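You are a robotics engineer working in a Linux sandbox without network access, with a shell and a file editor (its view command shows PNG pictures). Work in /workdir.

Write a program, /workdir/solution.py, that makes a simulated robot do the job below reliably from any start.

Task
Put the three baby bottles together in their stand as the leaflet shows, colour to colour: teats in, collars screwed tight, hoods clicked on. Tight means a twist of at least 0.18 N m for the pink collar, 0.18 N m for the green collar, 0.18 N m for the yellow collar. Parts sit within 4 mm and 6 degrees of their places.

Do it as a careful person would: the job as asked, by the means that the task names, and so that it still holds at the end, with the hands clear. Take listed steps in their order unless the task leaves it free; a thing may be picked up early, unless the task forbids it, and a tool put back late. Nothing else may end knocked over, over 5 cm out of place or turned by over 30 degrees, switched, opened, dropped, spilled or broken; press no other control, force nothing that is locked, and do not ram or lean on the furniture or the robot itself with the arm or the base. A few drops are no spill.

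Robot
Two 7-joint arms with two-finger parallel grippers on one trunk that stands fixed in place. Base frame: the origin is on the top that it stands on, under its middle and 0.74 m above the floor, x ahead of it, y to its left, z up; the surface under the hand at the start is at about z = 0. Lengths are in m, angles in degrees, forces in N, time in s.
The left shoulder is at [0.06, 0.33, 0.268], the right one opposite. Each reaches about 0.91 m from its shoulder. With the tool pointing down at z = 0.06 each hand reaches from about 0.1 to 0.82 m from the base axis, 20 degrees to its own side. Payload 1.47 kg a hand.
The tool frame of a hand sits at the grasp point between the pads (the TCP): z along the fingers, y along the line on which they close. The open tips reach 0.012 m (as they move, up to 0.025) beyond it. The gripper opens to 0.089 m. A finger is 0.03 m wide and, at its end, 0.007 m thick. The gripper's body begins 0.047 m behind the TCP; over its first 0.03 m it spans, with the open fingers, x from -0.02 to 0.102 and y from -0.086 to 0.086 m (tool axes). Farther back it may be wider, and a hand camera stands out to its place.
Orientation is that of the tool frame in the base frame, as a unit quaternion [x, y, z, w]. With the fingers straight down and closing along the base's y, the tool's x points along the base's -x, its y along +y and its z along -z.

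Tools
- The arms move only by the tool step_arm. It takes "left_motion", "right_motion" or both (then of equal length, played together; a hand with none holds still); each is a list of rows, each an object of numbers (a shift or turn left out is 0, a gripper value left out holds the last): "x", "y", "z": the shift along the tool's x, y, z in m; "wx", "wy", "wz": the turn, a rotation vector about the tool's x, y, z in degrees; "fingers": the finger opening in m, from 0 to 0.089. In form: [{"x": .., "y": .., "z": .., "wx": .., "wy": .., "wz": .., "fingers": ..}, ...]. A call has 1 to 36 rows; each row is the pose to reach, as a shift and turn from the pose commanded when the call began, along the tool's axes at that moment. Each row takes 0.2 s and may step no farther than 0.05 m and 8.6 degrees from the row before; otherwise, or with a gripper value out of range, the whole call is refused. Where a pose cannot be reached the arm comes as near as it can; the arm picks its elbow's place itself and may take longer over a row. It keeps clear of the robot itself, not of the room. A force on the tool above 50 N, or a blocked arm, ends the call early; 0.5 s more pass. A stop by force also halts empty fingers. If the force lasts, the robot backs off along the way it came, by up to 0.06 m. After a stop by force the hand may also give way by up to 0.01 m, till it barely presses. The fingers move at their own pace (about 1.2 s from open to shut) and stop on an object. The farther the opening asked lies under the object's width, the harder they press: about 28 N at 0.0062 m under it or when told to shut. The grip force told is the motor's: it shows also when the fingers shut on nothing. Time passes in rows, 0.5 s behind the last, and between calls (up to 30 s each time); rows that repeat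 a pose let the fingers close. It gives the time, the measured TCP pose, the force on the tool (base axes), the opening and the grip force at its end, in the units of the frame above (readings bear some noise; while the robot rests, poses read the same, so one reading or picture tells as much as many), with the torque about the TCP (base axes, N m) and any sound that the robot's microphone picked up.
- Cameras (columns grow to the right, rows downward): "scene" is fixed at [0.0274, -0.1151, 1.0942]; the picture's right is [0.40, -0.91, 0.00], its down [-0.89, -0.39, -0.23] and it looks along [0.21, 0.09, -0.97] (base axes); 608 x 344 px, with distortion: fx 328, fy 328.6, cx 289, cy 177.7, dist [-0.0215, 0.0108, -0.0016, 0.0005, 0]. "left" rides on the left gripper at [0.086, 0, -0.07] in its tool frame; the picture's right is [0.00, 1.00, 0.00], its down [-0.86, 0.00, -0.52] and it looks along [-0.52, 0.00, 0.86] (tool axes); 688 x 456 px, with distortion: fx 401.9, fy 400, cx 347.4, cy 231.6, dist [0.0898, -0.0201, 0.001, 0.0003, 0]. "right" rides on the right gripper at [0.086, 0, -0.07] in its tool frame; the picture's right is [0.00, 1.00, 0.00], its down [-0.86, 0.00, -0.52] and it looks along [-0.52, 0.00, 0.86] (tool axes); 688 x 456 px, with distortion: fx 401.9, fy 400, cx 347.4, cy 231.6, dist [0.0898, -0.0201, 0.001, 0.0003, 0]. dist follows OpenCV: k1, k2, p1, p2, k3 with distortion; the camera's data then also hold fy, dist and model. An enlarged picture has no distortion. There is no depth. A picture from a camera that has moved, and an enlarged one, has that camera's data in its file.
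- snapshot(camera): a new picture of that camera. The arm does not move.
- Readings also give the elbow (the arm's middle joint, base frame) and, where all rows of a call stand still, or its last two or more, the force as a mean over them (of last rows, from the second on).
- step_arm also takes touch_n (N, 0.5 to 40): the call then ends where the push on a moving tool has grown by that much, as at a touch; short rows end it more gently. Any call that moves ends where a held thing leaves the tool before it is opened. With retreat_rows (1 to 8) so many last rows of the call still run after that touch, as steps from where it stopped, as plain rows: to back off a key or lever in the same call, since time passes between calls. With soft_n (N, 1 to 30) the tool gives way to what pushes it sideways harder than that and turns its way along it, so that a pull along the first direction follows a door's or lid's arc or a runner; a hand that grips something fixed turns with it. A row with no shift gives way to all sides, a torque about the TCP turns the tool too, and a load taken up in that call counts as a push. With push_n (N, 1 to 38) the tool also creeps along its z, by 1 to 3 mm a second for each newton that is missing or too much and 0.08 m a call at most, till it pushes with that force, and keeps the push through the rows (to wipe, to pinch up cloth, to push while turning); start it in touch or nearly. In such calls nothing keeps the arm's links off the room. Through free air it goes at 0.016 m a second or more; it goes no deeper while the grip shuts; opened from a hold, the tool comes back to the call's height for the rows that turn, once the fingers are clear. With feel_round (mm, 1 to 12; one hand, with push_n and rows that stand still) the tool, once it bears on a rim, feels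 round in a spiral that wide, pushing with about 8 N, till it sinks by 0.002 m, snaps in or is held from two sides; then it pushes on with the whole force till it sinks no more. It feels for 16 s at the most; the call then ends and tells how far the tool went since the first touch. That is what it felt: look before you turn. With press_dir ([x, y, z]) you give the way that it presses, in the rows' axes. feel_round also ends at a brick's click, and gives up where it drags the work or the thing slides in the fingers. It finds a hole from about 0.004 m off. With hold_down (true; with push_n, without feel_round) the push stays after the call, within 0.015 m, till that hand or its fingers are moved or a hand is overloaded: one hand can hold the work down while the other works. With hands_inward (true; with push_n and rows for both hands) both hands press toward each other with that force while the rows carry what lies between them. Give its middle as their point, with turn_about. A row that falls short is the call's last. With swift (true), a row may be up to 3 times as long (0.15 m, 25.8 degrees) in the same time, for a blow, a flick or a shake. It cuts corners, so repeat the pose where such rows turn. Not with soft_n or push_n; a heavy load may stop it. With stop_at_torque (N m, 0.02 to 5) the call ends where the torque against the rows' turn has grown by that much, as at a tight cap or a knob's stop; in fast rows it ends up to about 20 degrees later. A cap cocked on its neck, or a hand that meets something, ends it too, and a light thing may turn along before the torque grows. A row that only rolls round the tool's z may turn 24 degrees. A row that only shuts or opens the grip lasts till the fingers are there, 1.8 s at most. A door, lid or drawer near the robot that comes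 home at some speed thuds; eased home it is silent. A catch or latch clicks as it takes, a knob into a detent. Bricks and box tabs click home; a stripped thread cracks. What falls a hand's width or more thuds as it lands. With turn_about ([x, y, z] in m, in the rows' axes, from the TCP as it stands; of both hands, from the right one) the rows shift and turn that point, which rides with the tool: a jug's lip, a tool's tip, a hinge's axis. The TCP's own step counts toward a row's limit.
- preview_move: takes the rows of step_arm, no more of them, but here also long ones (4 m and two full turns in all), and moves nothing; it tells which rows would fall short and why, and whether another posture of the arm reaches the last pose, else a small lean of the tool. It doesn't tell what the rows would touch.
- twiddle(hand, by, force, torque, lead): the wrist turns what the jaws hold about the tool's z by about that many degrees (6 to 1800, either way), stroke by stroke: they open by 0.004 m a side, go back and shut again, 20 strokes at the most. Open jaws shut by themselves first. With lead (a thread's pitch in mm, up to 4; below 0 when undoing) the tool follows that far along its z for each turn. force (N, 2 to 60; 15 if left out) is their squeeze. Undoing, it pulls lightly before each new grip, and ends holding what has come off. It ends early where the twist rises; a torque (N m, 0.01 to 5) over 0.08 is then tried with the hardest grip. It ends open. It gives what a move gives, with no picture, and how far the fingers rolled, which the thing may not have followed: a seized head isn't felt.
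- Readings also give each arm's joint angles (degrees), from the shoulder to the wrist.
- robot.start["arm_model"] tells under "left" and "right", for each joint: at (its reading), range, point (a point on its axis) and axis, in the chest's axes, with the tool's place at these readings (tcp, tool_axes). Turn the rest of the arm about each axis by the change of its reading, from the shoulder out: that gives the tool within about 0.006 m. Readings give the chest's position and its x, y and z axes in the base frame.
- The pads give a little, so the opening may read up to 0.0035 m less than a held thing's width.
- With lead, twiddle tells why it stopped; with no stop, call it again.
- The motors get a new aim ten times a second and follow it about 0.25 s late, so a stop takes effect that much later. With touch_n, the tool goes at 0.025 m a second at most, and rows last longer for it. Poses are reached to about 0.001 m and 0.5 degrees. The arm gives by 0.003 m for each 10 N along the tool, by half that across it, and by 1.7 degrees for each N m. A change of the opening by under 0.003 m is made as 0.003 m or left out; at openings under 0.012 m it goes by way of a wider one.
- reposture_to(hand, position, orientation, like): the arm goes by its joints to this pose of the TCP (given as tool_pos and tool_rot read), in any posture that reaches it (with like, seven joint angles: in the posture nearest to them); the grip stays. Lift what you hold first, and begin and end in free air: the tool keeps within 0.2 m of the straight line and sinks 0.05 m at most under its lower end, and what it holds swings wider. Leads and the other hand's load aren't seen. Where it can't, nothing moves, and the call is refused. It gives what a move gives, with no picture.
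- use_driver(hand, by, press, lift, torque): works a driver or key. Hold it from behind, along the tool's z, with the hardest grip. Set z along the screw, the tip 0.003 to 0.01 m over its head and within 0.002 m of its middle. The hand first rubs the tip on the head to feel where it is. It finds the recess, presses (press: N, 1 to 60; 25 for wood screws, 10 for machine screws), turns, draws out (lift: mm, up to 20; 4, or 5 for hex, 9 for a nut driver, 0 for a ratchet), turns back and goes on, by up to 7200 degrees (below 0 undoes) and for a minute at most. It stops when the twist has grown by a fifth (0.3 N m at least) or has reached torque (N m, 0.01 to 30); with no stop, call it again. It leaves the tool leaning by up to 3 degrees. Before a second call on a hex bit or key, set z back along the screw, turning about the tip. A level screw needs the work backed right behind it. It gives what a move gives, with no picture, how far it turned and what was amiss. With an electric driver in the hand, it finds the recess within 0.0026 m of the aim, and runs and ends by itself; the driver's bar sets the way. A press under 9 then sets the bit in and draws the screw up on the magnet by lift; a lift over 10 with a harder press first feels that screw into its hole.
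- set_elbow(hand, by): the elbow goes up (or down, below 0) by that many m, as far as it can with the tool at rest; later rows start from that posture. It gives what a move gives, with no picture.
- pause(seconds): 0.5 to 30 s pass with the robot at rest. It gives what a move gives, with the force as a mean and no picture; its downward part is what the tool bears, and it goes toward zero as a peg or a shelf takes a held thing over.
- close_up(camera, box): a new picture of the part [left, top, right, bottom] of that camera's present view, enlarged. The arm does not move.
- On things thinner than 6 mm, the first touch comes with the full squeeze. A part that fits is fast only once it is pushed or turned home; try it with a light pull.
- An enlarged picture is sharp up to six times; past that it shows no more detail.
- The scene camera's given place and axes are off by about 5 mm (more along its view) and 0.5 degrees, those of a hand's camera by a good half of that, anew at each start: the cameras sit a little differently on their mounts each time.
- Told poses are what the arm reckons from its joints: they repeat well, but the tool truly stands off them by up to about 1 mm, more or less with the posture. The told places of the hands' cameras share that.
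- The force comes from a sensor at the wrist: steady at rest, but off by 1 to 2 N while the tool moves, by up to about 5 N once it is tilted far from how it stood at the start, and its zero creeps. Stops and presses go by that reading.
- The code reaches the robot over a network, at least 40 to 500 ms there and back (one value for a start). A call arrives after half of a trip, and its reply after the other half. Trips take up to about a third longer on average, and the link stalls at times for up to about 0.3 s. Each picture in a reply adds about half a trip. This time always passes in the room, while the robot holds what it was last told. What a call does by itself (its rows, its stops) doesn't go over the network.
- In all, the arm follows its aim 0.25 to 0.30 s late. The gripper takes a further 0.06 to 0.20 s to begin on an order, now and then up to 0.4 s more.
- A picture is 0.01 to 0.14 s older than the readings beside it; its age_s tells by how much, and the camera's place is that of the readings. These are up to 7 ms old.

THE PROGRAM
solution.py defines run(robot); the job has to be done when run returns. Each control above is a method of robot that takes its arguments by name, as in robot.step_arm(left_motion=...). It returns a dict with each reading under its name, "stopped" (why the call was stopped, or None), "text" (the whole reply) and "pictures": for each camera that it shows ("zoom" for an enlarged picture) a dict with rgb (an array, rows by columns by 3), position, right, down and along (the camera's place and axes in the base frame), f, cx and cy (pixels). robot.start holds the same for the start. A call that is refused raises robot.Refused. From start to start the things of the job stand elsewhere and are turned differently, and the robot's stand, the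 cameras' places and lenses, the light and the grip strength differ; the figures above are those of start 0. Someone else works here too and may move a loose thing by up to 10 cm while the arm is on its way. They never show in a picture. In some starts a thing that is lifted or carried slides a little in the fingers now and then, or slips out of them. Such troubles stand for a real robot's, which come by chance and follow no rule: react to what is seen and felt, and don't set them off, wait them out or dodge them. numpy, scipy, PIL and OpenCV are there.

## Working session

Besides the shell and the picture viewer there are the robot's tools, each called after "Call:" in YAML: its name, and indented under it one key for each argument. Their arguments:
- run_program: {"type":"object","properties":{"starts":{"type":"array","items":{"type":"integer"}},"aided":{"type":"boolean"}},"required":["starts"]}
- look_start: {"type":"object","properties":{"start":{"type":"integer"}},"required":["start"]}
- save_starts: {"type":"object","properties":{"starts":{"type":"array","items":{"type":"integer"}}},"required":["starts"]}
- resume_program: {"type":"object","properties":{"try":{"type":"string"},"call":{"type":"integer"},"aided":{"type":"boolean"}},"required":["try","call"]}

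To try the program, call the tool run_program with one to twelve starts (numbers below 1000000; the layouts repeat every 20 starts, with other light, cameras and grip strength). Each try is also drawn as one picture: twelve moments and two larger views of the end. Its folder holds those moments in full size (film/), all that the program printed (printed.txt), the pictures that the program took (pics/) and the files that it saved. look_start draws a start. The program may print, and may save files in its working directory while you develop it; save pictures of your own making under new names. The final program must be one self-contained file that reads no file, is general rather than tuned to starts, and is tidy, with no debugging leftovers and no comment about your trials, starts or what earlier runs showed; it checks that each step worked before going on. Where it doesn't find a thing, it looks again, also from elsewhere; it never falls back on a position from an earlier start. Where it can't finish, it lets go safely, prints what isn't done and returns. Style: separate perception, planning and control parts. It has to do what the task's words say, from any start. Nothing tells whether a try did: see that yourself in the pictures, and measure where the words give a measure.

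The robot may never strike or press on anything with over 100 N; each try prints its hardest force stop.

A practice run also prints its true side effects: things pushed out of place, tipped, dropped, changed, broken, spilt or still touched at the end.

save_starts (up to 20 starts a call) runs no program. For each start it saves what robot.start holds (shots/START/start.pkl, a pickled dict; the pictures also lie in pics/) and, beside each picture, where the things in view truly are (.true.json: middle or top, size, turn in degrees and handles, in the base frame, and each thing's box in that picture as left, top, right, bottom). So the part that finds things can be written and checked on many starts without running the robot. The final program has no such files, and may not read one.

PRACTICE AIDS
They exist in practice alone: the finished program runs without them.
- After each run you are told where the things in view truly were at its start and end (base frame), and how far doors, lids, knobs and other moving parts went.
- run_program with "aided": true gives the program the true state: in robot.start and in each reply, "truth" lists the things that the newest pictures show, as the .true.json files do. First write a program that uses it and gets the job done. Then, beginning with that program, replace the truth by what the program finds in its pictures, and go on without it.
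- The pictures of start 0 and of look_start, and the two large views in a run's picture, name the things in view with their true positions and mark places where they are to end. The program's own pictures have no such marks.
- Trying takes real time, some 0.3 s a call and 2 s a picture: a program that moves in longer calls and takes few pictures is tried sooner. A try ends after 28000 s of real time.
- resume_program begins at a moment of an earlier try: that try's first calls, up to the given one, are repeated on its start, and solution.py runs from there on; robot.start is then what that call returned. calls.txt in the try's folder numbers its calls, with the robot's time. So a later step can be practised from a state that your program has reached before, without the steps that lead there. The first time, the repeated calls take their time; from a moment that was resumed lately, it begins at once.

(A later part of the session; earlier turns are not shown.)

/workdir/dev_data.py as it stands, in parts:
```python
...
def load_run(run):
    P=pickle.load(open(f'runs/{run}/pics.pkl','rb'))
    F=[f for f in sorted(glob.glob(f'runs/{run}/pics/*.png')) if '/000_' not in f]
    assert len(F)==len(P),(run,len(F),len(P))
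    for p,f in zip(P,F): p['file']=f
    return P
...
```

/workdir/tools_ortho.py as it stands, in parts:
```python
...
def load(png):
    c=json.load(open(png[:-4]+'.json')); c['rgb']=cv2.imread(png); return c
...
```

```bash
cd /workdir; cat src/50_planning.py
```

```text
# ----------------------------------------------------------------------------
# Planning
# ----------------------------------------------------------------------------

SIDES = ("left", "right")
HOVER = 0.09
CRUISE = 0.135
TIGHT_MARGIN = 0.003
EASY_MARGIN = 0.015
ROOMY_MARGIN = 0.035
SELF_MARGIN = 0.012


def carry(balls, frames):
    """The balls as moved by each of the frames."""
    points = np.einsum("nab,pb->npa", frames[:, :3, :3], balls[:, :3]) + frames[:, None, :3, 3]
    return np.concatenate([points, np.broadcast_to(balls[:, 3:], (*points.shape[:2], 1))], 2)


def clearance(balls, solids):
    """For each set of balls, the least gap to the solids; gaps over 6 cm are not told apart."""
    gaps = np.minimum((balls[..., 2] - balls[..., 3]).min(1) + EASY_MARGIN, 0.06)
    reach = balls[..., 3].max() + 0.06
    low, high = balls[..., :3].min((0, 1)) - reach, balls[..., :3].max((0, 1)) + reach
    for solid in solids:
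        extent = np.abs(solid.frame[:3, :3]) @ solid.half + solid.skin
        if np.all(solid.frame[:3, 3] + extent > low) and np.all(solid.frame[:3, 3] - extent < high):
            gaps = np.minimum(gaps, (solid.distance(balls[..., :3]) - balls[..., 3]).min(1))
    return gaps


@dataclass
class Visit:
    """A tool pose that an arm reaches by coming straight down from the posture `above`."""
    side: str
    pose: np.ndarray
    above: np.ndarray
    joints: np.ndarray
    cost: float


class Planner:
    """Chooses arms, tool poses, postures and routes that keep clear of all that is known."""

    def __init__(self, start, world):
        self.world = world
        chest = np.array(start["chest position"])
        self.arms = {side: Kinematics(start["arm_model"][side], chest) for side in SIDES}
        self.link_balls = {side: [(link, solid.balls()) for link, solid in link_solids(arm) if link >= 3]
                           for side, arm in self.arms.items()}
        self.homes = {side: self.upright_posture(side, 30.0, 0.30, 0.38) for side in SIDES}

    @functools.lru_cache(maxsize=None)
    def upright_posture(self, side, outward, radius, height, tilt=0.0):
        """A plain posture, given by the hand's place around the arm's own base."""
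        azimuth = outward if side == "left" else -outward
        position = at_height(self.arms[side].shoulder + radius * heading(azimuth), height)
        return self.postures(side, frame_at(position, tool_axes(azimuth + 180.0, tilt)))[0][0]

    def postures(self, side, pose):
        """The postures for a tool pose and how strained each is, the easiest first."""
        arm = self.arms[side]
        found = arm.solve(pose[:3, 3], pose[:3, :3], 2.0)
        found = found[plain(found)]
        near_limit = np.maximum(14.0 - np.minimum(found - arm.low, arm.high - found), 0.0) / 10.0
        strain = (np.abs(found[:, 2]) / 90 + np.abs(found[:, 4]) / 180 + (found[:, 6] / 250) ** 2
                  + (found[:, 0] / 130) ** 4 + (near_limit ** 2).sum(1))
        order = np.argsort(strain)
        return found[order], strain[order]

    def arm_solids(self, side, joints, opening):
        frames = self.arms[side].links(joints)[0]
        return ([solid.moved(frames[link]) for link, solid in link_solids(self.arms[side])]
                + [solid.moved(frames[7]) for solid in hand_solids(opening)])

    def obstacles(self, side, other_joints=None, other_opening=0.089, without=()):
        """All that this arm must keep clear of; the other arm is at home unless told."""
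        other = opposite(side)
        solids = self.arm_solids(other, self.homes[other] if other_joints is None else other_joints, other_opening)
        solids += [Solid.rod((0, 0, 0), (0, 0, 0.07), 0.055), Solid.box((-0.1, 0.07), (-0.03, 0.03), (0.0, 0.13)),
                   Solid.rod((0, 0, 0.1), (-0.1, 0, 1.0), 0.045)]
        for arm in self.arms.values():
            solids += [Solid.rod(at_height(arm.shoulder, 0.0), arm.shoulder, 0.052 + SELF_MARGIN),
                       Solid(frame_at(at_height(arm.shoulder, 0.0)), (0.064, 0.064, 0.014), cylinder=True)]
        parts = self.world.parts()
        for part in parts:
            if part not in without:
                solids += Solid.around(part)
        if self.world.cups:
            solids.append(Solid(self.world.stand(), PLATE * (0.5, 0.5, 1.0)))
        if self.world.leaflet is not None:
            width, depth, height = LEAFLET
            slope = frame_at((0, 0, 0), turns((0, 1, 0), math.atan2(depth, height)))
            board = Solid.box((-0.005, 0.1), (-width / 2 - 0.01, width / 2 + 0.01), (0, math.hypot(depth, height)))
            solids.append(board.moved(self.world.leaflet @ slope))
        for s in (1, -1):
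            wall = max([0.48] + [s * part.foot[1] for part in parts]) + 0.17
            solids.append(Solid.box((-1, 2), (s * wall, s * 2.0), (0, 2)))
        return solids

    @staticmethod
    def tool_balls(opening, held):
        balls = hand_balls(round(opening, 3))
        return np.concatenate([balls] + [solid.balls() for solid in Solid.around(held)]) if held else balls

    def gaps(self, side, joints, opening, held, solids):
        frames = self.arms[side].links(joints)
        hand = self.tool_balls(opening, held)
        links = np.concatenate([carry(balls, frames[:, link]) for link, balls in self.link_balls[side]], 1)
        gaps = np.minimum(clearance(carry(hand, frames[:, 7]), solids), clearance(links, solids))
        for link, solid in link_solids(self.arms[side])[:2]:
            near = carry(hand, np.linalg.inv(frames[:, link]) @ frames[:, 7])
            gaps = np.minimum(gaps, (solid.distance(near[..., :3]) - near[..., 3]).min(1) - SELF_MARGIN)
        return gaps

    @staticmethod
    def crowding(gap):
        return (np.maximum(0.025 - gap, 0.0) / 0.015) ** 2

    def visit(self, side, poses, costs, opening, solids, rise=HOVER):
        """The best of these tool poses that the arm reaches from above, or None."""
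        arm, poses = self.arms[side], np.array(poses)
        heights = np.linspace(0.0, rise, 4)
        balls = self.tool_balls(opening, None)
        gaps = np.min([clearance(carry(balls, frame_at(h * UP) @ poses), solids) for h in heights[:3]], 0)
        costs = np.array(costs) + self.crowding(gaps)
        best = None
        for k in np.argsort(costs):
            if gaps[k] < TIGHT_MARGIN or (best and costs[k] >= best.cost):
                continue
            found, strain = self.postures(side, poses[k])
            for joints, effort in list(zip(found, strain))[:16:3]:
                if best and costs[k] + effort >= best.cost:
                    break
                path = [joints]
                for h in heights[1:]:
                    if path[-1] is not None:
                        path.append(arm.follow(path[-1], poses[k][:3, 3] + h * UP, poses[k][:3, :3]))
                if path[-1] is None:
                    continue
                gap = self.gaps(side, np.array(path), opening, None, solids).min()
                cost = costs[k] + effort + self.crowding(gap) - self.crowding(gaps[k])
                if gap >= TIGHT_MARGIN and (not best or cost < best.cost):
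                    best = Visit(side, poses[k], path[-1], joints, cost)
        return best

    def grasp(self, side, part, tilt):
        """How to take an upright part, the fingers leaning by `tilt`."""
        shape = part.shape
        pad = np.array([0.009 * np.sign(tilt), 0.0, tip_reach(shape.width)])
        touched = part.foot + (shape.grip + 0.006 * abs(math.sin(math.radians(tilt)))) * UP
        poses = [frame_at(touched - axes @ pad, axes) for axes in (tool_axes(y, tilt) for y in range(0, 360, 10))]
        return self.visit(side, poses, np.zeros(len(poses)), jaws_for(part), self.obstacles(side, without=[part]))

    def placing(self, side, held, foot, without=()):
        """How to stand the held part (given in the tool frame) with its foot there."""
        poses = [upright_pose(held, foot, yaw) for yaw in range(0, 360, 10)]
        return self.visit(side, poses, np.zeros(len(poses)), jaws_for(held), self.obstacles(side, without=without))

    def transfer(self, part, foot, without=()):
        """The best grasp from which the same arm can stand the part with its foot there, or None."""
        best, least = None, math.inf
        for tilt in (0, -12, 12, -24, 24, -36, 36):
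            for side in SIDES:
                cost = abs(tilt) / 8.0
                grasp = self.grasp(side, part, tilt) if cost < least else None
                if grasp and cost + grasp.cost < least:
                    place = self.placing(side, part.moved(np.linalg.inv(grasp.pose)), foot, [part, *without])
                    if place and cost + grasp.cost + place.cost < least:
                        best, least = grasp, cost + grasp.cost + place.cost
        return best

    def screwing(self, colour):
        """One hand around the bottle and one on its collar: both visits and the stroke, or None."""
        stack = self.world.stacks[colour]
        axis = at_height(stack[0].foot, 0.0)
        options = []
        for side in SIDES:
            solids = self.obstacles(side, without=stack)
            for slope, first in itertools.product((10, 16, 22), range(0, 360, 30)):
                turned = [tool_axes(yaw, slope - 90.0) for yaw in range(first, first + 30, 10)]
                poses = [frame_at(axis + 0.077 * UP - 0.011 * axes[:, 2], axes) for axes in turned]
                holder = self.visit(side, poses, [slope / 20.0] * len(poses), HOLDER_OPENING, solids, rise=0.11)
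                if holder:
                    options.append(holder)
        best, least = None, math.inf
        for holder in sorted(options, key=lambda option: option.cost):
            if holder.cost >= least:
                break
            turner, stroke = self.turning(holder, stack)
            if turner and holder.cost + turner.cost + 60.0 / stroke < least:
                best, least = (holder, turner, stroke), holder.cost + turner.cost + 60.0 / stroke
        return best

    def turning(self, holder, stack):
        """Where the free hand begins its strokes on the collar and how many degrees they span."""
        side, collar = opposite(holder.side), stack[-1]
        opening = collar.shape.width + 0.010
        solids = self.obstacles(side, holder.joints, SHAPES["bottle"].width, without=stack)
        position = at_height(collar.foot, SCREWED_DOWN + collar.shape.grip + tip_reach(collar.shape.width))
        best = (None, 0)
        for lead in (50, 40, 30, 20, 10):
            yaw = yaw_of(holder.pose[:3, :3]) + lead
            visit = self.visit(side, [frame_at(position, tool_axes(yaw))], [0.0], opening, solids)
            joints, stroke = visit and visit.joints, 0
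            while visit and stroke < lead + 50:
                joints = self.arms[side].follow(joints, position, tool_axes(yaw - stroke - 10))
                if (joints is None or self.arms[side].room(joints) < 3.0
                        or self.gaps(side, joints, opening, None, solids)[0] < TIGHT_MARGIN):
                    break
                stroke += 10
            if stroke >= max(20, best[1] + 1):
                best = (visit, stroke)
        return best

    def in_the_way(self, colour):
        """A loose part that, once gone, leaves room to screw that collar, or None."""
        loose, cup = self.world.loose, self.world.cups[colour]
        near = sorted((p for p in loose if flat_distance(p.foot, cup.foot) < 0.25),
                      key=lambda p: flat_distance(p.foot, cup.foot))
        for gone in [[part] for part in near] + [near[:k] for k in range(2, len(near) + 1)]:
            self.world.loose = [part for part in loose if part not in gone]
            plan = self.screwing(colour)
            self.world.loose = loose
            if plan:
                return gone[0]
        return None

    def free_spots(self, part, near):
        """Roomy places on the table, among the other things but away from the stand, the nearest first."""
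        feet = np.array([other.foot for other in self.world.parts()] + [part.foot])
        low, high = np.minimum(feet.min(0), (0.25, -0.3, 0)), np.maximum(feet.max(0), (0.45, 0.3, 0))
        spots = np.array([(x, y, 0.0) for x in np.arange(max(low[0], 0.15), high[0], 0.025)
                          for y in np.arange(low[1], high[1], 0.025)])
        solids = self.obstacles("left", without=[part])
        room = np.min([solid.distance(spots + 0.02 * UP) for solid in solids], 0)
        from_cups = np.min([np.linalg.norm(spots - cup.foot, axis=1) for cup in self.world.cups.values()], 0)
        cost = (np.linalg.norm(spots - at_height(near, 0.0), axis=1)
                + 5.0 * np.maximum(0.09 - room, 0.0) + 3.0 * np.maximum(0.22 - from_cups, 0.0))
        return [spots[k] for k in np.argsort(cost) if room[k] > 0.05][:40:3]

    def raised(self, side, joints, rise):
        position, axes = self.arms[side].pose(joints)
        for h in np.linspace(0.0, rise, 4)[1:]:
            if joints is not None:
                joints = self.arms[side].follow(joints, position + h * UP, axes)
        return joints

    def route(self, side, start, goal, opening, held, solids):
        """Postures to pass through, each joined to the next by plain joint motion, or None."""
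        def gaps(joints):
            return self.gaps(side, joints, opening, held, solids)

        arm, chance = self.arms[side], np.random.default_rng(0)
        lifted = [self.raised(side, joints, rise) for joints in (start, goal) for rise in (0.05, 0.11, 0.18)]
        nodes = np.array([start, goal] + [joints for joints in lifted if joints is not None]
                         + [self.upright_posture(side, outward, radius, 0.42)
                            for outward in (-45, 0, 45) for radius in (0.28, 0.42)])
        roomy = np.r_[np.minimum(gaps(nodes[:2]) - 0.002, ROOMY_MARGIN), np.full(200, ROOMY_MARGIN)]
        tolls = {}

        def toll(a, b):
            steps = np.linspace(nodes[a], nodes[b], 2 + int(np.abs(nodes[a] - nodes[b]).max() / 3.0))
            gap, wanted = gaps(steps).min(), min(roomy[a], roomy[b])
            if gap < min(wanted, TIGHT_MARGIN):
                return math.inf
            tool = arm.links(steps)[:, 7]
            lowest = carry(self.tool_balls(opening, held), tool)[1:, :, 2].min(1)
            skimmed = np.linalg.norm(np.diff(tool[:, :2, 3], axis=0), axis=1) @ np.maximum(CRUISE - lowest, 0.0)
            return 8000.0 * max(wanted - gap, 0.0) + 20000.0 * skimmed

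        for spread in (15.0, 25.0, 40.0, 60.0):
            path = shortest_path(nodes, toll, tolls)
            if path:
                return list(nodes[path[1:]])
            picks = chance.integers(len(nodes), size=(2, 200))
            extra = (nodes[picks[0]] + chance.random((200, 1)) * (nodes[picks[1]] - nodes[picks[0]])
                     + chance.normal(0.0, spread, (200, 7)))
            extra = extra[(arm.room(extra) > 5.0) & plain(extra)]
            nodes = np.r_[nodes, extra[gaps(extra) > EASY_MARGIN][:25]]
        return None


def plain(joints):
    """Whether neither the upper arm nor the forearm is twisted far round."""
    return (np.abs(joints[:, 2]) < 75.0) & (np.abs(joints[:, 4]) < 115.0)


def shortest_path(nodes, toll, tolls):
    """From the first posture to the second; a leg's toll is worked out only when the leg is tried."""
    costs = np.abs(nodes[:, None] - nodes).max(2) + 15.0
    while True:
        total = costs.copy()
        for (a, b), extra in tolls.items():
            total[a, b] = total[b, a] = costs[a, b] + extra
        before, path = dijkstra(total, indices=0, return_predecessors=True)[1], [1]
        while path[0] > 0:
            path.insert(0, int(before[path[0]]))
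        if path[0] < 0:
            return None
        untried = [leg for leg in map(tuple, np.sort([path[:-1], path[1:]], 0).T) if leg not in tolls]
        if not untried:
            return path
        tolls.update((leg, toll(*leg)) for leg in untried)


HOLDER_OPENING = 0.068


def opposite(side):
    return "right" if side == "left" else "left"


def jaws_for(part):
    """The opening with which the fingers come to a part and leave it."""
    return round(2 * part.shape.radius + 0.014, 3)


def upright_pose(held, foot, yaw):
    """The tool pose that stands the held part upright with its foot there."""
    axes = tool_axes(yaw, math.degrees(math.atan2(-held.axis[0], -held.axis[2])))
    axes = rotation(np.cross(axes @ held.axis, UP)) @ axes
    return frame_at(foot - axes @ held.foot, axes)
```

```bash
cd /workdir; cat src/60_control.py; cat dev_tail.py dev_truth_eyes.py dev_data.py
```

```text
# ----------------------------------------------------------------------------
# Control
# ----------------------------------------------------------------------------

ROW_KEYS = ("x", "y", "z", "wx", "wy", "wz")
GIVE = 0.0002    # m by which an arm yields sideways for each newton


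class Mishap(Exception):
    """A step did not go as planned."""


class Refusal(Mishap):
    """The robot would not run a call."""


class Body:
    """The robot and its latest readings."""

    def __init__(self, robot):
        self.robot = robot
        self.reading = robot.start
        self.heard = []

    def call(self, control, **arguments):
        try:
            self.reading = getattr(self.robot, control)(**arguments)
        except self.robot.Refused as refusal:
            raise Refusal(f"{control} was refused ({refusal})") from refusal
        if self.reading.get("heard"):
            self.heard.append(str(self.reading["heard"]))
        return self.reading


class Arm:
    """One arm with its gripper, camera and wrist sensor."""

    def __init__(self, body, side):
        self.body, self.side = body, side
        self.aim = self.pose
        self.held = None    # the part between the fingers, in the tool frame

    def read(self, name):
        return np.array(self.body.reading[f"{self.side}_{name}"], float)

    @property
    def pose(self):
        return frame_at(self.read("tool_pos"), Rotation.from_quat(self.read("tool_rot")).as_matrix())

    @property
    def joints(self):
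        return self.read("joint angles")

    @property
    def opening(self):
        return float(self.read("opening"))

    @property
    def force(self):
        return self.read("mean force" if f"{self.side}_mean force" in self.body.reading else "contact_force")

    def rest(self):
        self.body.call("pause", seconds=0.5)

    def picture(self):
        return self.body.robot.snapshot(camera=self.side)["pictures"][self.side]

    def play(self, rows, target, **options):
        """Runs the rows; tells whether they ran to their end."""
        reply = self.body.call("step_arm", **{f"{self.side}_motion": rows}, **options)
        fell_short = any("out of reach" in key for key in reply)
        self.aim = self.pose if reply["stopped"] or fell_short else target
        return not reply["stopped"] and not fell_short

    def move(self, target, pace=0.03, turn_pace=8.0, rest=0, **options):
        """Goes straight to a tool pose; tells whether it got there."""
        change = np.linalg.inv(self.aim) @ target
        shift, turn = change[:3, 3], np.degrees(rotation_vector(change[:3, :3]))
        count = max(1, math.ceil(np.linalg.norm(shift) / pace), math.ceil(np.linalg.norm(turn) / turn_pace))
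        count = min(count, 36 - rest)
        rows = [dict(zip(ROW_KEYS, (np.r_[shift, turn] * min(k / count, 1.0)).tolist()))
                for k in range(1, count + rest + 1)]
        return self.play(rows, target, **options)

    def sweep(self, poses):
        """Goes through tool poses that lie close together; tells whether it got to the last."""
        def shift_and_turn(a, b):
            change = np.linalg.inv(a) @ b
            return np.r_[change[:3, 3], np.degrees(rotation_vector(change[:3, :3]))]

        rows, last = [], self.aim
        for pose, following in zip(poses, [*poses[1:], None]):
            if following is not None:
                step = shift_and_turn(last, following)
                if np.linalg.norm(step[:3]) < 0.048 and np.linalg.norm(step[3:]) < 8.0:
                    continue
            row, last = shift_and_turn(self.aim, pose), pose
            rows.append(dict(zip(ROW_KEYS, row.tolist())))
            if following is None or len(rows) == 36 or np.linalg.norm(row[3:]) > 150.0:
                if not self.play(rows, pose):
                    return False
                rows = []
        return True

    def shift(self, vector, **options):
        return self.move(frame_at(vector) @ self.aim, **options)

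    def roll(self, degrees, sink=0.0, **options):
        """Turns about the tool's own axis; positive is the way that tightens."""
        return self.move(self.aim @ frame_at(sink * UP, turns(UP, math.radians(degrees))), **options)

    def settle_at(self, target, **options):
        """Goes to a tool pose and takes out what the readings show to be left over."""
        if not self.move(target, rest=1, **options):
            return False
        error = target[:3, 3] - self.pose[:3, 3]
        return not 0.0005 < np.linalg.norm(error) < 0.004 or self.shift(error, rest=1)

    def fingers(self, opening):
        self.play([{"fingers": float(opening)}], self.aim)

    def reposture(self, joints, position, axes):
        reply = self.body.call("reposture_to", hand=self.side, position=position.tolist(), like=joints.tolist(),
                               orientation=Rotation.from_matrix(axes).as_quat().tolist())
        arrived = not reply["stopped"] and np.linalg.norm(self.pose[:3, 3] - position) < 0.005
        self.aim = frame_at(position, axes) if arrived else self.pose
        return arrived

    def grips(self, part):
        return abs(self.opening - part.shape.width) < 0.006 and self.read("finger_force") > 3.0

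    def check_grip(self):
        if self.held and not self.grips(self.held):
            part, self.held = self.held, None
            raise Mishap(f"the {part} slipped out of the fingers")

    def lower_onto(self, target, height, press=3.0):
        """Lowers the tool till it bears on something or is at that height; tells the force on it."""
        self.rest()
        free = self.force
        for _ in range(5):
            goal = target.copy()
            goal[:3, 3] = at_height(self.aim[:3, 3], height)
            arrived = self.move(goal, pace=0.003, touch_n=press)
            self.check_grip()
            if arrived:
                break
            self.shift(-0.0008 * UP, rest=3)
            if (self.force - free)[2] > 1.0:
                break
        return self.force - free

    def insert(self, target, depth_tolerance):
        """Feels the held part into its place; tells whether it got down there."""
        height = target[2, 3]
        hops = [0.0015 * heading(a) for a in (0, 180, 90, 270)] + [0.003 * heading(a) for a in range(0, 360, 60)]
        for hop in hops:
            force = self.lower_onto(target, height - 0.003)
            if self.pose[2, 3] < height + depth_tolerance:
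                return True
            pushed_aside = np.linalg.norm(force[:2]) > max(0.6, 0.45 * force[2])
            if pushed_aside:
                spot = self.pose[:3, 3] + 0.001 * unit(at_height(force, 0.0))
            else:
                spot = target[:3, 3] + hop
            self.move(frame_at(at_height(self.aim[:3, 3], self.pose[2, 3] + 0.002), target[:3, :3]))
            self.move(frame_at(at_height(spot, self.aim[2, 3]), target[:3, :3]))
        return False

    def press_home(self, limit):
        """Pushes straight down, harder and harder, till a click is heard; tells whether it was."""
        start, spot, self.body.heard = self.aim, self.pose[:3, 3], []
        for _ in range(24):
            if self.body.heard or self.force[2] > limit or self.pose[2, 3] < spot[2] - 0.008:
                break
            aside = at_height(spot - self.pose[:3, 3] + GIVE * self.force, 0.0)
            self.shift(aside - 0.0015 * UP, rest=2)
        clicked = any("snap" in sound or "click" in sound for sound in self.body.heard)
        self.move(frame_at(at_height(start[:3, 3], self.pose[2, 3]), start[:3, :3]))
        return clicked


class Screwing:
    """One hand turns a collar stroke by stroke while the other holds its bottle."""

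    def __init__(self, turner, holder, stroke, collar):
        self.turner, self.holder, self.stroke, self.collar = turner, holder, stroke, collar
        self.start = turner.aim
        self.zero = self.turner.read("ft_torque")[2]
        self.turned = 0.0

    @property
    def used(self):
        return wrap(yaw_of(self.start[:3, :3]) - yaw_of(self.turner.pose[:3, :3]))

    @property
    def twist(self):
        return self.turner.read("ft_torque")[2] - self.zero

    def regrip(self):
        if self.turner.opening < self.collar.shape.width + 0.005:
            self.turner.fingers(self.collar.shape.width + 0.010)
            self.turner.move(self.start, turn_pace=8.0)
        self.turner.fingers(0.0)
        if not self.turner.grips(self.collar):
            raise Mishap(f"the {self.collar} is not between the fingers")

    def turn(self, degrees, **options):
        before = self.used
        finished = self.turner.roll(degrees, sink=THREAD_PITCH * degrees / 360.0, **options)
        self.turned += self.used - before
        return finished

    def run_down(self):
        """Turns till the collar begins to resist."""
        while self.turned < 1200.0:
            self.regrip()
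            self.turner.shift(-0.001 * UP)
            while self.used < self.stroke - 5.0:
                if not self.turn(self.stroke - self.used, turn_pace=6.0, stop_at_torque=0.15):
                    return
        raise Mishap(f"the {self.collar} turns without getting tight")

    def tighten(self):
        """Goes on in small steps till the twist stays well over what is needed; tells the twist."""
        for _ in range(8):
            self.run_down()
            for _ in range(14):
                if self.used > self.stroke - 2.0:
                    self.regrip()
                self.turn(1.0)
                twists = [self.twist]
                while len(twists) < 4 and np.mean(twists) > 1.6 * TWIST_NEEDED:
                    self.turner.rest()
                    twists.append(self.twist)
                if np.mean(twists) > 1.6 * TWIST_NEEDED:
                    return float(np.mean(twists))
        raise Mishap(f"the {self.collar} does not get tight")



import pickle as _pickle, os as _os, time as _time, traceback as _tb
DEV={'truth':[],'n':0}
class _Spy:
    def __init__(s,robot):
        s.r=robot; s.start={**{k:v for k,v in _pickle.load(open('/workdir/shots/0/start.pkl','rb')).items() if k=='arm_model'},**robot.start}; s.Refused=robot.Refused; s.log=open('trace.txt','w'); s.last=robot.start; s.pics=[]; s.n=0; s.seen={}
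    def __getattr__(s,name):
        def f(**k):
            import inspect
            who='/'.join([x.function for x in inspect.stack(0)[1:7] if x.function not in('call','play','run','f','_run','<module>')][::-1])
            try: r=getattr(s.r,name)(**k)
            except s.Refused as e:
                print('REFUSED',name,who,e,{a:b for a,b in k.items() if 'motion' not in a},file=s.log,flush=True); raise
            s.n+=1
            if 'left_tool_pos' in r: s.last=r
            if r.get('pictures'):
                DEV['truth']=r.get('truth',[])
                for cam,p in r['pictures'].items():
                    s.pics.append(dict(n=s.n,who=who,cam=cam,data={a:b for a,b in p.items() if a!='rgb'},truth=r.get('truth'),reading={a:b for a,b in s.last.items() if a.startswith(('left_','right_'))}))
                _pickle.dump(s.pics,open('pics.pkl','wb'))
            h=k.get('hand') or ('left' if 'left_motion' in k else 'right' if 'right_motion' in k else k.get('camera')) or s.h
            s.h=h
            if name!='snapshot' and h in('left','right'):
                R=Rotation.from_quat(r[h+'_tool_rot']).as_matrix()
                x=' dq %.0f'%np.abs(np.array(k['like'])-r[h+'_joint angles']).max() if 'like' in k else ''
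                print(s.n,who,h[0],r[h+'_tool_pos'],'y%.0f'%wrap(yaw_of(R)),'F',r.get(h+'_mean force',r[h+'_contact_force']),'T',r[h+'_ft_torque'][2],'o',r[h+'_opening'],r[h+'_finger_force'],x,(r['stopped'] or '')[:110].replace('the force on the tool changed by as much as was asked; the commanded pose now lies','touch'),r.get('heard',''),[a for a in r if 'reach' in a] or '',file=s.log)
            else: print(s.n,who,name,file=s.log)
            for t in r.get('truth',[]):
                key=t['name']
                if key=='teat': continue
                old=s.seen.get(key)
                if old and (np.linalg.norm(np.array(old['centre'])-t['centre'])>.004 and t['foot_top_z'][0]<.003 or t['tilt']>8>old['tilt']):
                    print('   MOVED',key,old['centre'],t['centre'],t['yaw'],t['tilt'],file=s.log)
                s.seen[key]=t
            s.log.flush()
            return r
        return f
_travel=Job.travel
def _tr(self,arm,goal,*a,**k):
    q0=arm.joints
    try: _travel(self,arm,goal,*a,**k)
    finally:
        K=self.planner.arms[arm.side]; el=lambda q:(K.links(q)[0,3]@np.r_[K.elbow,1])[:3]
        print('   TRAVEL',q0.round(),'goal',goal.round(),'got',arm.joints.round(),'elbow off %.3f'%np.linalg.norm(el(goal)-el(arm.joints)),file=DEV['spy'].log)
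Job.travel=_tr
np.set_printoptions(linewidth=200,suppress=True)
_run=run
def run(robot):
    spy=_Spy(robot); spy.h='left'; DEV['spy']=spy
    _pickle.dump({k:v for k,v in robot.start.items() if k!='pictures'},open('start.pkl','wb'))
    _run(spy)

class Eyes:
    def __init__(self, world): self.world=world
    def view(self, arm):
        arm.picture(); return dict(truth=DEV['truth'],pose=arm.pose)
    @staticmethod
    def part(t):
        n=t['name']; kind=n.split()[-1]
        return Part(kind,'beige' if kind=='teat' else n.split()[0],np.array([*t['centre'][:2],t['foot_top_z'][0]]))
    def things(self,v): return [(self.part(t),t) for t in v['truth'] if t['name'].split()[-1] in ORDER]
    def stand(self,v):
        for t in v['truth']:
            c=np.array([*t['centre'][:2],0.])
            if t['name']=='bottle stand':
                for k,col in enumerate(COLOURS): self.world.cups[col]=Part('cup',col,c+(k-1)*.09*heading(t['yaw']))
            if t['name']=='leaflet':
                a=t['yaw']+90; self.world.leaflet=frame_at(c-.0965*heading(a),turns(UP,math.radians(a)))
    def survey(self, views):
        bad=False
        for v in views:
            self.stand(v)
            for p,t in self.things(v):
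                if not any(q.kind==p.kind and flat_distance(p.foot,q.foot)<.01 for q in self.world.parts()):
                    self.world.loose.append(p)
                    if t['tilt']>5 or p.foot[2]>.002: print('ODD',t); bad=True
        if bad: raise Mishap('odd')
    def calibrate(self, side, views): pass
    def nearest(self,v,part):
        c=[(p,t) for p,t in self.things(v) if (p.kind,p.colour)==(part.kind,part.colour)]
        return min(c,key=lambda x:np.linalg.norm(x[0].foot-part.foot)) if c else (None,None)
    def locate(self,v,part):
        p,t=self.nearest(v,part)
        if p is None: return False
        part.foot=p.foot; return True
    def locate_held(self,v,held):
        p,t=self.nearest(v,held.moved(v['pose']))
        if p:
            q=p.moved(np.linalg.inv(v['pose']))
            if np.linalg.norm(q.foot-held.foot)>.002 or t['tilt']>1: print('SLID',held,(q.foot-held.foot).round(4),t['tilt']); held.foot=q.foot
    def locate_stack(self,v,colour):
        self.stand(v)
        for part in self.world.stacks[colour]:
            p,t=self.nearest(v,part)
            if p: part.foot=p.foot
import pickle,glob,cv2,numpy as np
def load_run(run):
    P=pickle.load(open(f'runs/{run}/pics.pkl','rb'))
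    F=[f for f in sorted(glob.glob(f'runs/{run}/pics/*.png')) if '/000_' not in f]
    assert len(F)==len(P),(run,len(F),len(P))
    for p,f in zip(P,F): p['file']=f
    return P
for f in('00_head','20_kinematics','30_world','35_solids','40_pictures','42_search'): exec(open(f'src/{f}.py').read())
np.set_printoptions(precision=4,suppress=True,linewidth=200)
def view_of(p,mounts):
    s=p['cam']; r=p['reading']
    tool=frame_at(r[s+'_tool_pos'],Rotation.from_quat(r[s+'_tool_rot']).as_matrix())
    v=View({**p['data'],'rgb':cv2.imread(p['file'])[...,::-1].copy()},tool,r[s+'_opening'],mounts[s]); v.p=p; v.side=s
    return v
def true_parts(p):
    out=[]
    for t in p['truth']:
        n=t['name']; kind=n.split()[-1]; c=np.array([*t['centre'][:2],0.])
        if kind in ORDER and t['tilt']<2:
            z=t['foot_top_z'][0]
            out.append(Part(kind,'beige' if kind=='teat' else n.split()[0],at_height(c,z)))
        elif n=='bottle stand':
            out+=[Part('cup',col,c+(k-1)*.09*heading(t['yaw'])) for k,col in enumerate(COLOURS)]
    return out
def draw(v,parts,zoom=1,crop=None,spacing=4,edges=None):
    im=v.rgb[...,::-1].copy(); im[v.clear==0]=im[v.clear==0]//2+np.array([60,0,0],np.uint8)
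    im=cv2.resize(im,None,fx=zoom,fy=zoom,interpolation=cv2.INTER_CUBIC)
    for q in parts:
        for u in v.project(outline(v,q,spacing)[0]): cv2.circle(im,tuple(np.clip((u+.5)*zoom-.5,-9,9999).round().astype(int).tolist()),1 if zoom>1 else 0,(0,0,255),-1)
    if crop is not None:
        c=(np.clip(v.project(crop[0]),crop[1],np.array([688,456])-crop[1])*zoom).astype(int); h=int(crop[1]*zoom)
        im=im[c[1]-h:c[1]+h,c[0]-h:c[0]+h]
    return im
```

```bash
cd /workdir; cat src/70_task.py; cat t_shape.py t_tmp.py | head -120; ls runs tmp
```

```text
# ----------------------------------------------------------------------------
# The job
# ----------------------------------------------------------------------------

SURVEY = ((-50, 0.30, 0.38, 0), (-42, 0.47, 0.40, -25), (0, 0.40, 0.40, -25), (35, 0.28, 0.38, 0))


class Job:
    def __init__(self, robot):
        self.body = Body(robot)
        self.world = World()
        self.planner = Planner(robot.start, self.world)
        self.arms = {side: Arm(self.body, side) for side in SIDES}
        self.eyes = Eyes(self.world)

    def obstacles(self, arm, without=()):
        other = self.arms[opposite(arm.side)]
        return self.planner.obstacles(arm.side, other.joints, other.opening, without)

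    def travel(self, arm, goal, without=()):
        route = self.planner.route(arm.side, arm.joints, goal, arm.opening, arm.held, self.obstacles(arm, without))
        if route is None:
            raise Mishap(f"the {arm.side} arm finds no clear way")
        legs = zip([arm.joints, *route], route)
        path = np.concatenate([np.linspace(a, b, 2 + int(np.abs(b - a).max() * 2)) for a, b in legs])
        arrived = arm.sweep(self.planner.arms[arm.side].links(path)[:, 7])
        arm.check_grip()
        if not arrived:
            raise Mishap(f"the {arm.side} arm was stopped on its way")

    def park(self, side):
        arm, home = self.arms[side], self.planner.homes[side]
        if np.abs(arm.joints - home).max() > 10.0:
            self.travel(arm, home)

    def survey(self):
        views = []
        for side in sorted(SIDES, key=lambda side: -abs(self.arms[side].pose[1, 3])):
            self.arms[side].shift(max(0.0, 0.38 - self.arms[side].pose[2, 3]) * UP)
            self.park(side)
        for side in SIDES:
            for place in SURVEY:
                self.travel(self.arms[side], self.planner.upright_posture(side, *place))
                views.append(self.eyes.view(self.arms[side]))
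            self.park(side)
        self.eyes.survey(views)

    def calibrate(self, side):
        arm = self.arms[side]
        self.park(opposite(side))
        shoulder = self.planner.arms[side].shoulder
        way = self.world.stand()[:3, 3] - at_height(shoulder, 0.0)
        outward = bearing(way) * (1 if side == "left" else -1)
        joints = self.planner.upright_posture(side, outward, np.clip(np.linalg.norm(way), 0.27, 0.55), 0.21).copy()
        views = []
        for roll in (-115, 0, 115):
            joints[6] = roll
            self.travel(arm, joints)
            views.append(self.eyes.view(arm))
        self.eyes.calibrate(side, views)

    def pick(self, part, foot, without):
        for _ in range(4):
            grasp = self.planner.transfer(part, foot, without)
            if grasp is None:
                raise Mishap(f"no hand can bring the {part} to its place")
            arm = self.arms[grasp.side]
            self.park(opposite(arm.side))
            arm.fingers(jaws_for(part))
            self.travel(arm, grasp.above)
            expected = part.foot.copy()
            if not self.eyes.locate(self.eyes.view(arm), part):
                raise Mishap(f"the {part} is not where it was")
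            if flat_distance(expected, part.foot) < 0.006:
                break
        else:
            raise Mishap(f"the {part} does not stay in its place")
        pose = frame_at(part.foot - expected) @ grasp.pose
        arm.settle_at(frame_at((part.shape.height - part.shape.grip + 0.008) * UP) @ pose)
        self.eyes.view(arm)
        if not arm.shift((pose[2, 3] - arm.pose[2, 3]) * UP, pace=0.005, touch_n=5.0):
            arm.shift(HOVER * UP)
            raise Mishap(f"the fingers met something on the way to the {part}")
        self.eyes.view(arm)
        arm.fingers(part.shape.squeeze)
        if not arm.grips(part):
            arm.fingers(jaws_for(part))
            arm.shift(HOVER * UP)
            raise Mishap(f"the fingers did not close on the {part}")
        arm.held = part.moved(np.linalg.inv(arm.pose))
        arm.held.foot[1] = 0.0
        self.world.loose.remove(part)
        arm.shift(HOVER * UP)
        arm.check_grip()
        return arm

    def let_go(self, arm):
        part, arm.held = arm.held.moved(arm.pose), None
        arm.fingers(jaws_for(part))
        arm.shift(HOVER * UP)
        return part

    def place(self, arm, colour):
        kind, shape = arm.held.kind, arm.held.shape
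        stack = self.world.stacks[colour]
        visit = self.planner.placing(arm.side, arm.held, self.world.seat(kind, colour), stack)
        if visit is None:
            raise Mishap(f"the {arm.held} cannot be brought to its place")
        self.travel(arm, visit.above)
        view = self.eyes.view(arm)
        self.eyes.locate_held(view, arm.held)
        self.eyes.locate_stack(view, colour)
        target = upright_pose(arm.held, self.world.seat(kind, colour), yaw_of(visit.pose[:3, :3]))
        arm.settle_at(frame_at((shape.entry - shape.seat + 0.008) * UP) @ target)
        arm.check_grip()
        if not arm.insert(target, 0.002):
            raise Mishap(f"the {arm.held} does not go into its place")
        clicked = kind == "hood" and arm.press_home(22.0)
        part = self.let_go(arm)
        part.foot, part.axis = self.world.seat(kind, colour), UP.copy()
        stack.append(part)
        self.eyes.locate_stack(self.eyes.view(arm), colour)
        if kind == "hood" and not clicked:
            self.click(arm, part)

    def click(self, arm, hood):
        arm.fingers(0.0)
        top = at_height(hood.foot, hood.shape.seat + hood.shape.height + tip_reach(0.0))
        target = frame_at(top, tool_axes(yaw_of(arm.aim[:3, :3])))
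        arm.settle_at(frame_at(0.012 * UP) @ target)
        arm.lower_onto(target, top[2] - 0.004)
        clicked = arm.press_home(33.0)
        arm.shift(0.05 * UP)
        if not clicked:
            raise Mishap(f"the {hood} does not click on")

    def set_aside(self, part, spots):
        for spot in spots:
            if self.planner.transfer(part, spot):
                break
        else:
            raise Mishap(f"there is no place to put the {part}")
        arm = self.pick(part, spot, ())
        visit = self.planner.placing(arm.side, arm.held, spot)
        self.travel(arm, visit.above)
        self.eyes.locate_held(self.eyes.view(arm), arm.held)
        target = upright_pose(arm.held, spot, yaw_of(visit.pose[:3, :3]))
        arm.move(frame_at(0.012 * UP) @ target)
        arm.lower_onto(target, target[2, 3] - 0.004)
        part = self.let_go(arm)
        part.foot[2] = 0.0
        self.world.loose.append(part)

    def screw(self, colour):
        stack = self.world.stacks[colour]
        bottle, collar = stack[0], stack[-1]
        plan = self.planner.screwing(colour)
        for _ in range(3):
            if plan is None:
                part = self.planner.in_the_way(colour)
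                if part is None:
                    break
                self.set_aside(part, self.planner.free_spots(part, part.foot))
                plan = self.planner.screwing(colour)
        if plan is None:
            raise Mishap(f"the hands find no room to tighten the {collar}")
        hold, turn, stroke = plan
        holder, turner = self.arms[hold.side], self.arms[turn.side]
        self.park(turner.side)
        holder.fingers(HOLDER_OPENING)
        self.travel(holder, hold.above)
        holder.settle_at(frame_at(0.09 * UP) @ hold.pose)
        if not holder.shift((hold.pose[2, 3] - holder.pose[2, 3]) * UP, pace=0.005, touch_n=6.0):
            raise Mishap(f"the holding hand met something beside the {bottle}")
        holder.fingers(0.0)
        if not holder.grips(bottle):
            raise Mishap(f"the fingers did not close on the {bottle}")
        turner.fingers(collar.shape.width + 0.010)
        self.travel(turner, turn.above)
        self.eyes.locate_stack(self.eyes.view(turner), colour)
        pose = frame_at(at_height(collar.foot, turn.pose[2, 3]), turn.pose[:3, :3])
        turner.settle_at(frame_at(0.03 * UP) @ pose)
        if not turner.shift((pose[2, 3] - turner.pose[2, 3]) * UP, pace=0.005, touch_n=6.0):
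            raise Mishap(f"the turning hand met something beside the {collar}")
        screwing = Screwing(turner, holder, stroke, collar)
        twist = screwing.tighten()
        print(f"The {collar} is tight: {twist:.2f} N m after {screwing.turned:.0f} degrees.")
        collar.foot[2] = SCREWED_DOWN
        turner.fingers(collar.shape.width + 0.010)
        turner.move(screwing.start)
        turner.shift(HOVER * UP)
        self.park(turner.side)
        holder.fingers(HOLDER_OPENING)
        holder.shift(0.11 * UP)

    def fit(self, kind, colour):
        seat = self.world.seat(kind, colour)
        parts = [p for p in self.world.loose if p.kind == kind and p.colour in (colour, "beige")]
        if not parts:
            raise Mishap(f"no {colour} {kind} is to be seen")
        arm = self.pick(min(parts, key=lambda part: flat_distance(part.foot, seat)), seat, self.world.stacks[colour])
        self.place(arm, colour)
        if kind == "collar":
            self.screw(colour)

    def recover(self):
        for arm in self.arms.values():
            if arm.held:
                raise Mishap("still holding")
            arm.fingers(0.089)
        self.world.loose.clear()
        self.survey()

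    def run(self):
        self.survey()
        for side in SIDES:
            self.calibrate(side)
        for kind in ORDER:
            for colour in COLOURS:
                for attempt in range(4):
                    try:
                        self.fit(kind, colour)
                        break
                    except Mishap as mishap:
                        print(f"Trouble: {mishap}.")
                        if attempt == 3 or len(self.world.stacks[colour]) > ORDER.index(kind):
                            raise
                        self.recover()
        for side in SIDES:
            self.park(side)


def run(robot):
    try:
        Job(robot).run()
    except Mishap as mishap:
        print(f"Not done: {mishap}.")
from dev_data import *
import dataclasses,sys
S0={"bottle":([[(0.026,0.0),(0.026,0.083),(0.0225,0.092),(0.017,0.099)],[(0.017,0.099),(0.017,0.112)]],[(0.017,0.112),(0.015,0.112)]),
"teat":([[(0.0172,0.004),(0.0172,0.0065)],[(0.013,0.0),(0.013,0.012),(0.0105,0.019),(0.006,0.024)],[(0.0057,0.025),(0.0062,0.034),(0.0042,0.038)]],[]),
"collar":([[(0.0247,0.0),(0.0247,0.0095)],[(0.021,0.0095),(0.021,0.0158),(0.0198,0.017)]],[(0.0135,0.017),(0.0198,0.017)]),
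"hood":([[(0.0242,0.0),(0.0242,0.027),(0.021,0.038),(0.012,0.045)]],[]),
"cup":([[(0.032,0.006),(0.032,0.040)]],[(0.028,0.040)])}
S={k:[np.array(p,float) for p in v[0]]+[np.array([r],float) for r in v[1]] for k,v in S0.items()}
def apply():
    for k in S:
        n=len(S0[k][0]); SHAPES[k]=dataclasses.replace(SHAPES[k],pieces=tuple(tuple(map(tuple,p)) for p in S[k][:n]),rings=tuple(tuple(p[0]) for p in S[k][n:]))
apply()
base={};n=0
for k in S: base[k]=n; n+=2*sum(len(p) for p in S[k])
runs=['029_start2','029_start3','029_start5','029_start6','029_start10','026_start4','026_start7','026_start11']
obs=[];M={}
for r in runs:
    M[r]={s:np.zeros(6) for s in('left','right')}
    for i,p in enumerate(load_run(r)):
        if not('pick' in p['who'] or 'calib' in p['who'] or 'place' in p['who'] and p['reading'][p['cam']+'_finger_force']<3): continue
        v=view_of(p,M[r]); T=true_parts(p); ok=[]
        for q in T:
            if np.linalg.norm(q.middle-v.told[:3,3])>.33 or not v.sees(v.project(q.middle)): continue
            same=[o for o in T if o is not q and flat_distance(o.foot,q.foot)<.01]
            if any(o.foot[2]>q.foot[2] for o in same) or (q.foot[2]>.002 and q.kind in('hood',)): continue
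            if q.foot[2]>.002:
                if q.kind=='collar': continue
                q.foot[2]={'bottle':.008,'teat':.116}[q.kind]
            else: q.foot[2]=0
            ok.append(q)
        if ok:
            v.channels; v.rgb=None; v.__dict__['channels']=v.channels.astype(np.float16); obs.append((r,v,ok))
print(len(obs),'views')
mi={(r,s):n+6*i for i,(r,s) in enumerate(itertools.product(runs,('left','right')))}; N=n+6*len(mi)
off={}
for it,reach in enumerate((12,10,8,6,4,3,3,2.5,2.5,2.5)):
    A=np.diag(np.r_[np.full(n,(1e-6 if it<4 else .0005)**-2.),np.tile(MOUNT_PLAY**-2,len(mi))]); b=np.zeros(N); keep=[]
    for key,i in mi.items(): b[i:i+6]=-M[key[0]][key[1]]*MOUNT_PLAY**-2
    for r,v,Q in obs:
        ch=v.channels; v.__dict__['channels']=ch.astype(np.float32)
        for q in Q:
            pts,nr,o,w=nearest_edges(v,q,reach)
            if len(pts)<20: continue
            F=v.frame; loc=(pts-F[:3,3])@F[:3,:3]; sl=nr*v.focal/loc[:,2:]; sl=np.c_[sl,-(sl*loc[:,:2]).sum(1)/loc[:,2]]; sh=sl@F[:3,:3].T
            d=pts-q.foot; rad=np.hypot(d[:,0],d[:,1]); ru=d*[1,1,0]/rad[:,None]; rh=np.c_[rad,d[:,2]]
            V=np.concatenate(S[q.kind]); segs=[];c=0
            for p in S[q.kind]:
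                segs+=[(c+j,c+j+1) for j in range(len(p)-1)] or [(c,c)]; c+=len(p)
            a_,b_=V[[s[0] for s in segs]],V[[s[1] for s in segs]]
            t=np.clip(((rh[:,None]-a_)*(b_-a_)).sum(2)/np.maximum(((b_-a_)**2).sum(1),1e-12),0,1)
            j=np.linalg.norm(a_+t[...,None]*(b_-a_)-rh[:,None],axis=2).argmin(1); t=t[np.arange(len(j)),j]
            J=np.zeros((len(j),len(V),2)); g=np.c_[(sh*ru).sum(1),sh[:,2]]; ar=np.arange(len(j)); sg=np.array(segs)[j]
            J[ar,sg[:,0]]+=g*(1-t)[:,None]; J[ar,sg[:,1]]+=g*t[:,None]
            R=np.c_[J.reshape(len(j),-1),-sl,-np.cross(loc,sl),sh]
            w=.05*w/(1+(o/(.3*reach))**2); H=R.T@(w[:,None]*R); g=R.T@(w*o)
            e=off.setdefault(id(q),np.zeros(3)); pr=np.array([.0006,.0006,.0004])**-2
            H[-3:,-3:]+=np.diag(pr); g[-3:]-=pr*e; Hi=np.linalg.inv(H[-3:,-3:])
            idx=np.r_[base[q.kind]:base[q.kind]+2*len(V),mi[r,v.side]:mi[r,v.side]+6]
            A[np.ix_(idx,idx)]+=H[:-3,:-3]-H[:-3,-3:]@Hi@H[-3:,:-3]; b[idx]+=g[:-3]-H[:-3,-3:]@Hi@g[-3:]
            keep.append((q,idx,Hi,g[-3:],H[-3:,:-3],np.median(np.abs(o))))
        v.__dict__['channels']=ch
    for k in S:
        V=np.concatenate(S[k])
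        for j,(r_,h_) in enumerate(V):
            if h_<=1e-5 or (k,round(h_,4)) in(('bottle',.112),('cup',.006),('cup',.04)): A[base[k]+2*j+1,base[k]+2*j+1]+=1e14
    x=np.linalg.solve(A,b)
    for q,idx,Hi,g,C,_ in keep: d=Hi@(g-C@x[idx]); q.foot+=d; off[id(q)]+=d
    for key,i in mi.items(): M[key[0]][key[1]]+=x[i:i+6]
    for k in S:
        c=base[k]
        for p in S[k]: p+=x[c:c+p.size].reshape(-1,2); c+=p.size
    apply()
for k in S:
    E=np.array([off[id(q)] for q,*_ in keep if q.kind==k])*1000
    print(k,len(E),'res px %.2f'%np.mean([m[-1] for m in keep if m[0].kind==k]),'mean',E.mean(0).round(2),'sd',E.std(0).round(2)); print('  ',[[tuple(map(float,(x*1000).round(2))) for x in p] for p in S[k]])
for r in runs: print(r,[(M[r][s]*1000).round(1) for s in M[r]])
pickle.dump(M,open('tmp/mounts.pkl','wb'))
from dev_data import *
import time,sys
G=table_grid((-.05,.85),(-.8,.8),.0025)
for r in sys.argv[1:]:
    P=load_run(r); M={s:np.zeros(6) for s in('left','right')}; V=[view_of(p,M) for p in P[:8]]
    T={tuple(q.foot.round(3)):q for v in V for q in true_parts(v.p)}.values(); t=time.time(); out=[]
    for kind in SHAPES:
        pk=peaks(pooled_match(V,Part(kind,'',np.zeros(3)),G,2),G,.1,7); s=kind+':'
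        for sc,x in pk:
            q=min(T,key=lambda q:flat_distance(q.foot,x)); d=flat_distance(q.foot,x)
            s+=' %.2f'%sc+('*' if q.kind==kind and d<.008 else q.kind[:2] if d<.04 else '(%.2f,%.2f)'%tuple(x[:2]))
        out.append(s)
    print(r,'%.0fs'%(time.time()-t)); print('   '+'\n   '.join(out))
runs:
002_start0
003_start0
004_start0
005_start0
006_start0
007_start0
008_start0
009_start0
010_start0
011_start0
012_start0
013_start0
014_start0
015_start0
016_start0
017_start0
018_start0
019_start0
020_start0
021_start0
022_start0
023_start0
024_start0
024_start1
024_start2
024_start3
025_start3
026_start10
026_start11
026_start2
026_start3
026_start4
026_start5
026_start6
026_start7
026_start8
026_start9
027_start6
028_start6
029_start10
029_start2
029_start3
029_start5
029_start6
029_start8
029_start9
030_start8

tmp:
a.png
a.txt
b.png
b.txt
k.py
kin.py
lay.png
layouts.pkl
m.png
m2.png
mounts.pkl
ortho.py
t.py
```

```bash
cd /workdir; cat tools_view.py; cat > t_a.py <<'EOF'
from dev_data import *
import sys
r=sys.argv[1]; P=load_run(r); M={s:np.zeros(6) for s in('left','right')}
ims=[cv2.resize(cv2.imread(p['file']),None,fx=.55,fy=.55,interpolation=cv2.INTER_AREA) for p in P[:16]]
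cv2.imwrite('tmp/a.png',np.vstack([np.hstack(ims[i:i+4]) for i in range(0,16,4)]))
print([ (t['name'],t['centre'],t['yaw']) for t in P[1]['truth']][:4]); print(P[1]['truth'][0])
EOF
python3 t_a.py 029_start5; python3 -c "
import pickle
L=pickle.load(open('tmp/layouts.pkl','rb')); print(type(L)); print(L[0] if isinstance(L,(list,dict)) else '')" | cut -c1-1500
```

```text
import cv2, numpy as np, sys
def montage(files, cols, out, scale=1.0):
    ims=[cv2.imread(f) if isinstance(f,str) else f for f in files]
    h=max(i.shape[0] for i in ims); w=max(i.shape[1] for i in ims)
    rows=(len(ims)+cols-1)//cols
    M=np.zeros((rows*h,cols*w,3),np.uint8)
    for k,i in enumerate(ims):
        M[(k//cols)*h:(k//cols)*h+i.shape[0],(k%cols)*w:(k%cols)*w+i.shape[1]]=i
    if scale!=1: M=cv2.resize(M,None,fx=scale,fy=scale,interpolation=cv2.INTER_AREA if scale<1 else cv2.INTER_CUBIC)
    cv2.imwrite(out,M)
if __name__=='__main__':
    montage(sys.argv[4:],int(sys.argv[2]),sys.argv[1],float(sys.argv[3]))
[('bottle stand', [0.444, 0.024, 0.02], -8.0), ('pink baby bottle', [0.338, 0.42, 0.056], 4.0), ('teat', [0.153, 0.208, 0.019], 95.0), ('green baby bottle', [0.326, 0.313, 0.056], -167.0)]
{'name': 'bottle stand', 'centre': [0.444, 0.024, 0.02], 'size': [0.27, 0.084, 0.04], 'yaw': -8.0, 'tilt': 0, 'foot_top_z': [0.0, 0.04]}
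<class 'dict'>
[{'name': 'bottle stand', 'centre': [0.382, -0.042, 0.02], 'size': [0.27, 0.084, 0.04], 'yaw': -91.0, 'tilt': 0, 'foot_top_z': [0.0, 0.04], 'box': [-25, -12, 238, 107]}, {'name': 'pink baby bottle', 'centre': [0.235, 0.206, 0.056], 'size': [0.052, 0.052, 0.112], 'yaw': -88.0, 'tilt': 0, 'foot_top_z': [0.0, 0.112]}, {'name': 'teat', 'centre': [0.531, 0.361, 0.019], 'size': [0.034, 0.034, 0.038], 'yaw': 77.0, 'tilt': 0, 'foot_top_z': [0.0, 0.038], 'box': [519, 203, 560, 242]}, {'name': 'green baby bottle', 'centre': [0.379, 0.311, 0.056], 'size': [0.052, 0.052, 0.112], 'yaw': -175.0, 'tilt': 0, 'foot_top_z': [0.0, 0.112], 'box': [485, -5, 640, 106]}, {'name': 'teat', 'centre': [0.442, 0.194, 0.019], 'size': [0.034, 0.034, 0.038], 'yaw': -152.0, 'tilt': 0, 'foot_top_z': [0.0, 0.038], 'box': [343, 106, 384, 148]}, {'name': 'yellow baby bottle', 'centre': [0.556, 0.029, 0.056], 'size': [0.052, 0.052, 0.112], 'yaw': 120.0, 'tilt': 0, 'foot_top_z': [0.0, 0.112], 'box': [119, 217, 219, 328]}, {'name': 'teat', 'centre': [0.332, 0.149, 0.019], 'size': [0.034, 0.034, 0.038], 'yaw': 33.0, 'tilt': 0, 'foot_top_z': [0.0, 0.038]}, {'name': 'pink collar', 'centre': [0.285, -0.427, 0.009], 'size': [0.049, 0.049, 0.017], 'yaw': -132.0, 'tilt': 0, 'foot_top_z': [0.0, 0.017]}, {'name': 'pink hood', 'centre': [0.53, -0.126, 0.023], 'size': [0.048, 0.048, 0.045], 'yaw': 146.0, 'tilt': 0, 'foot_top_z': [0.0, 0.045], 'box': [-20, 191, 45, 257]}, {'name': 'green collar', 'centre': [0.201, -0.281, 0.0
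```

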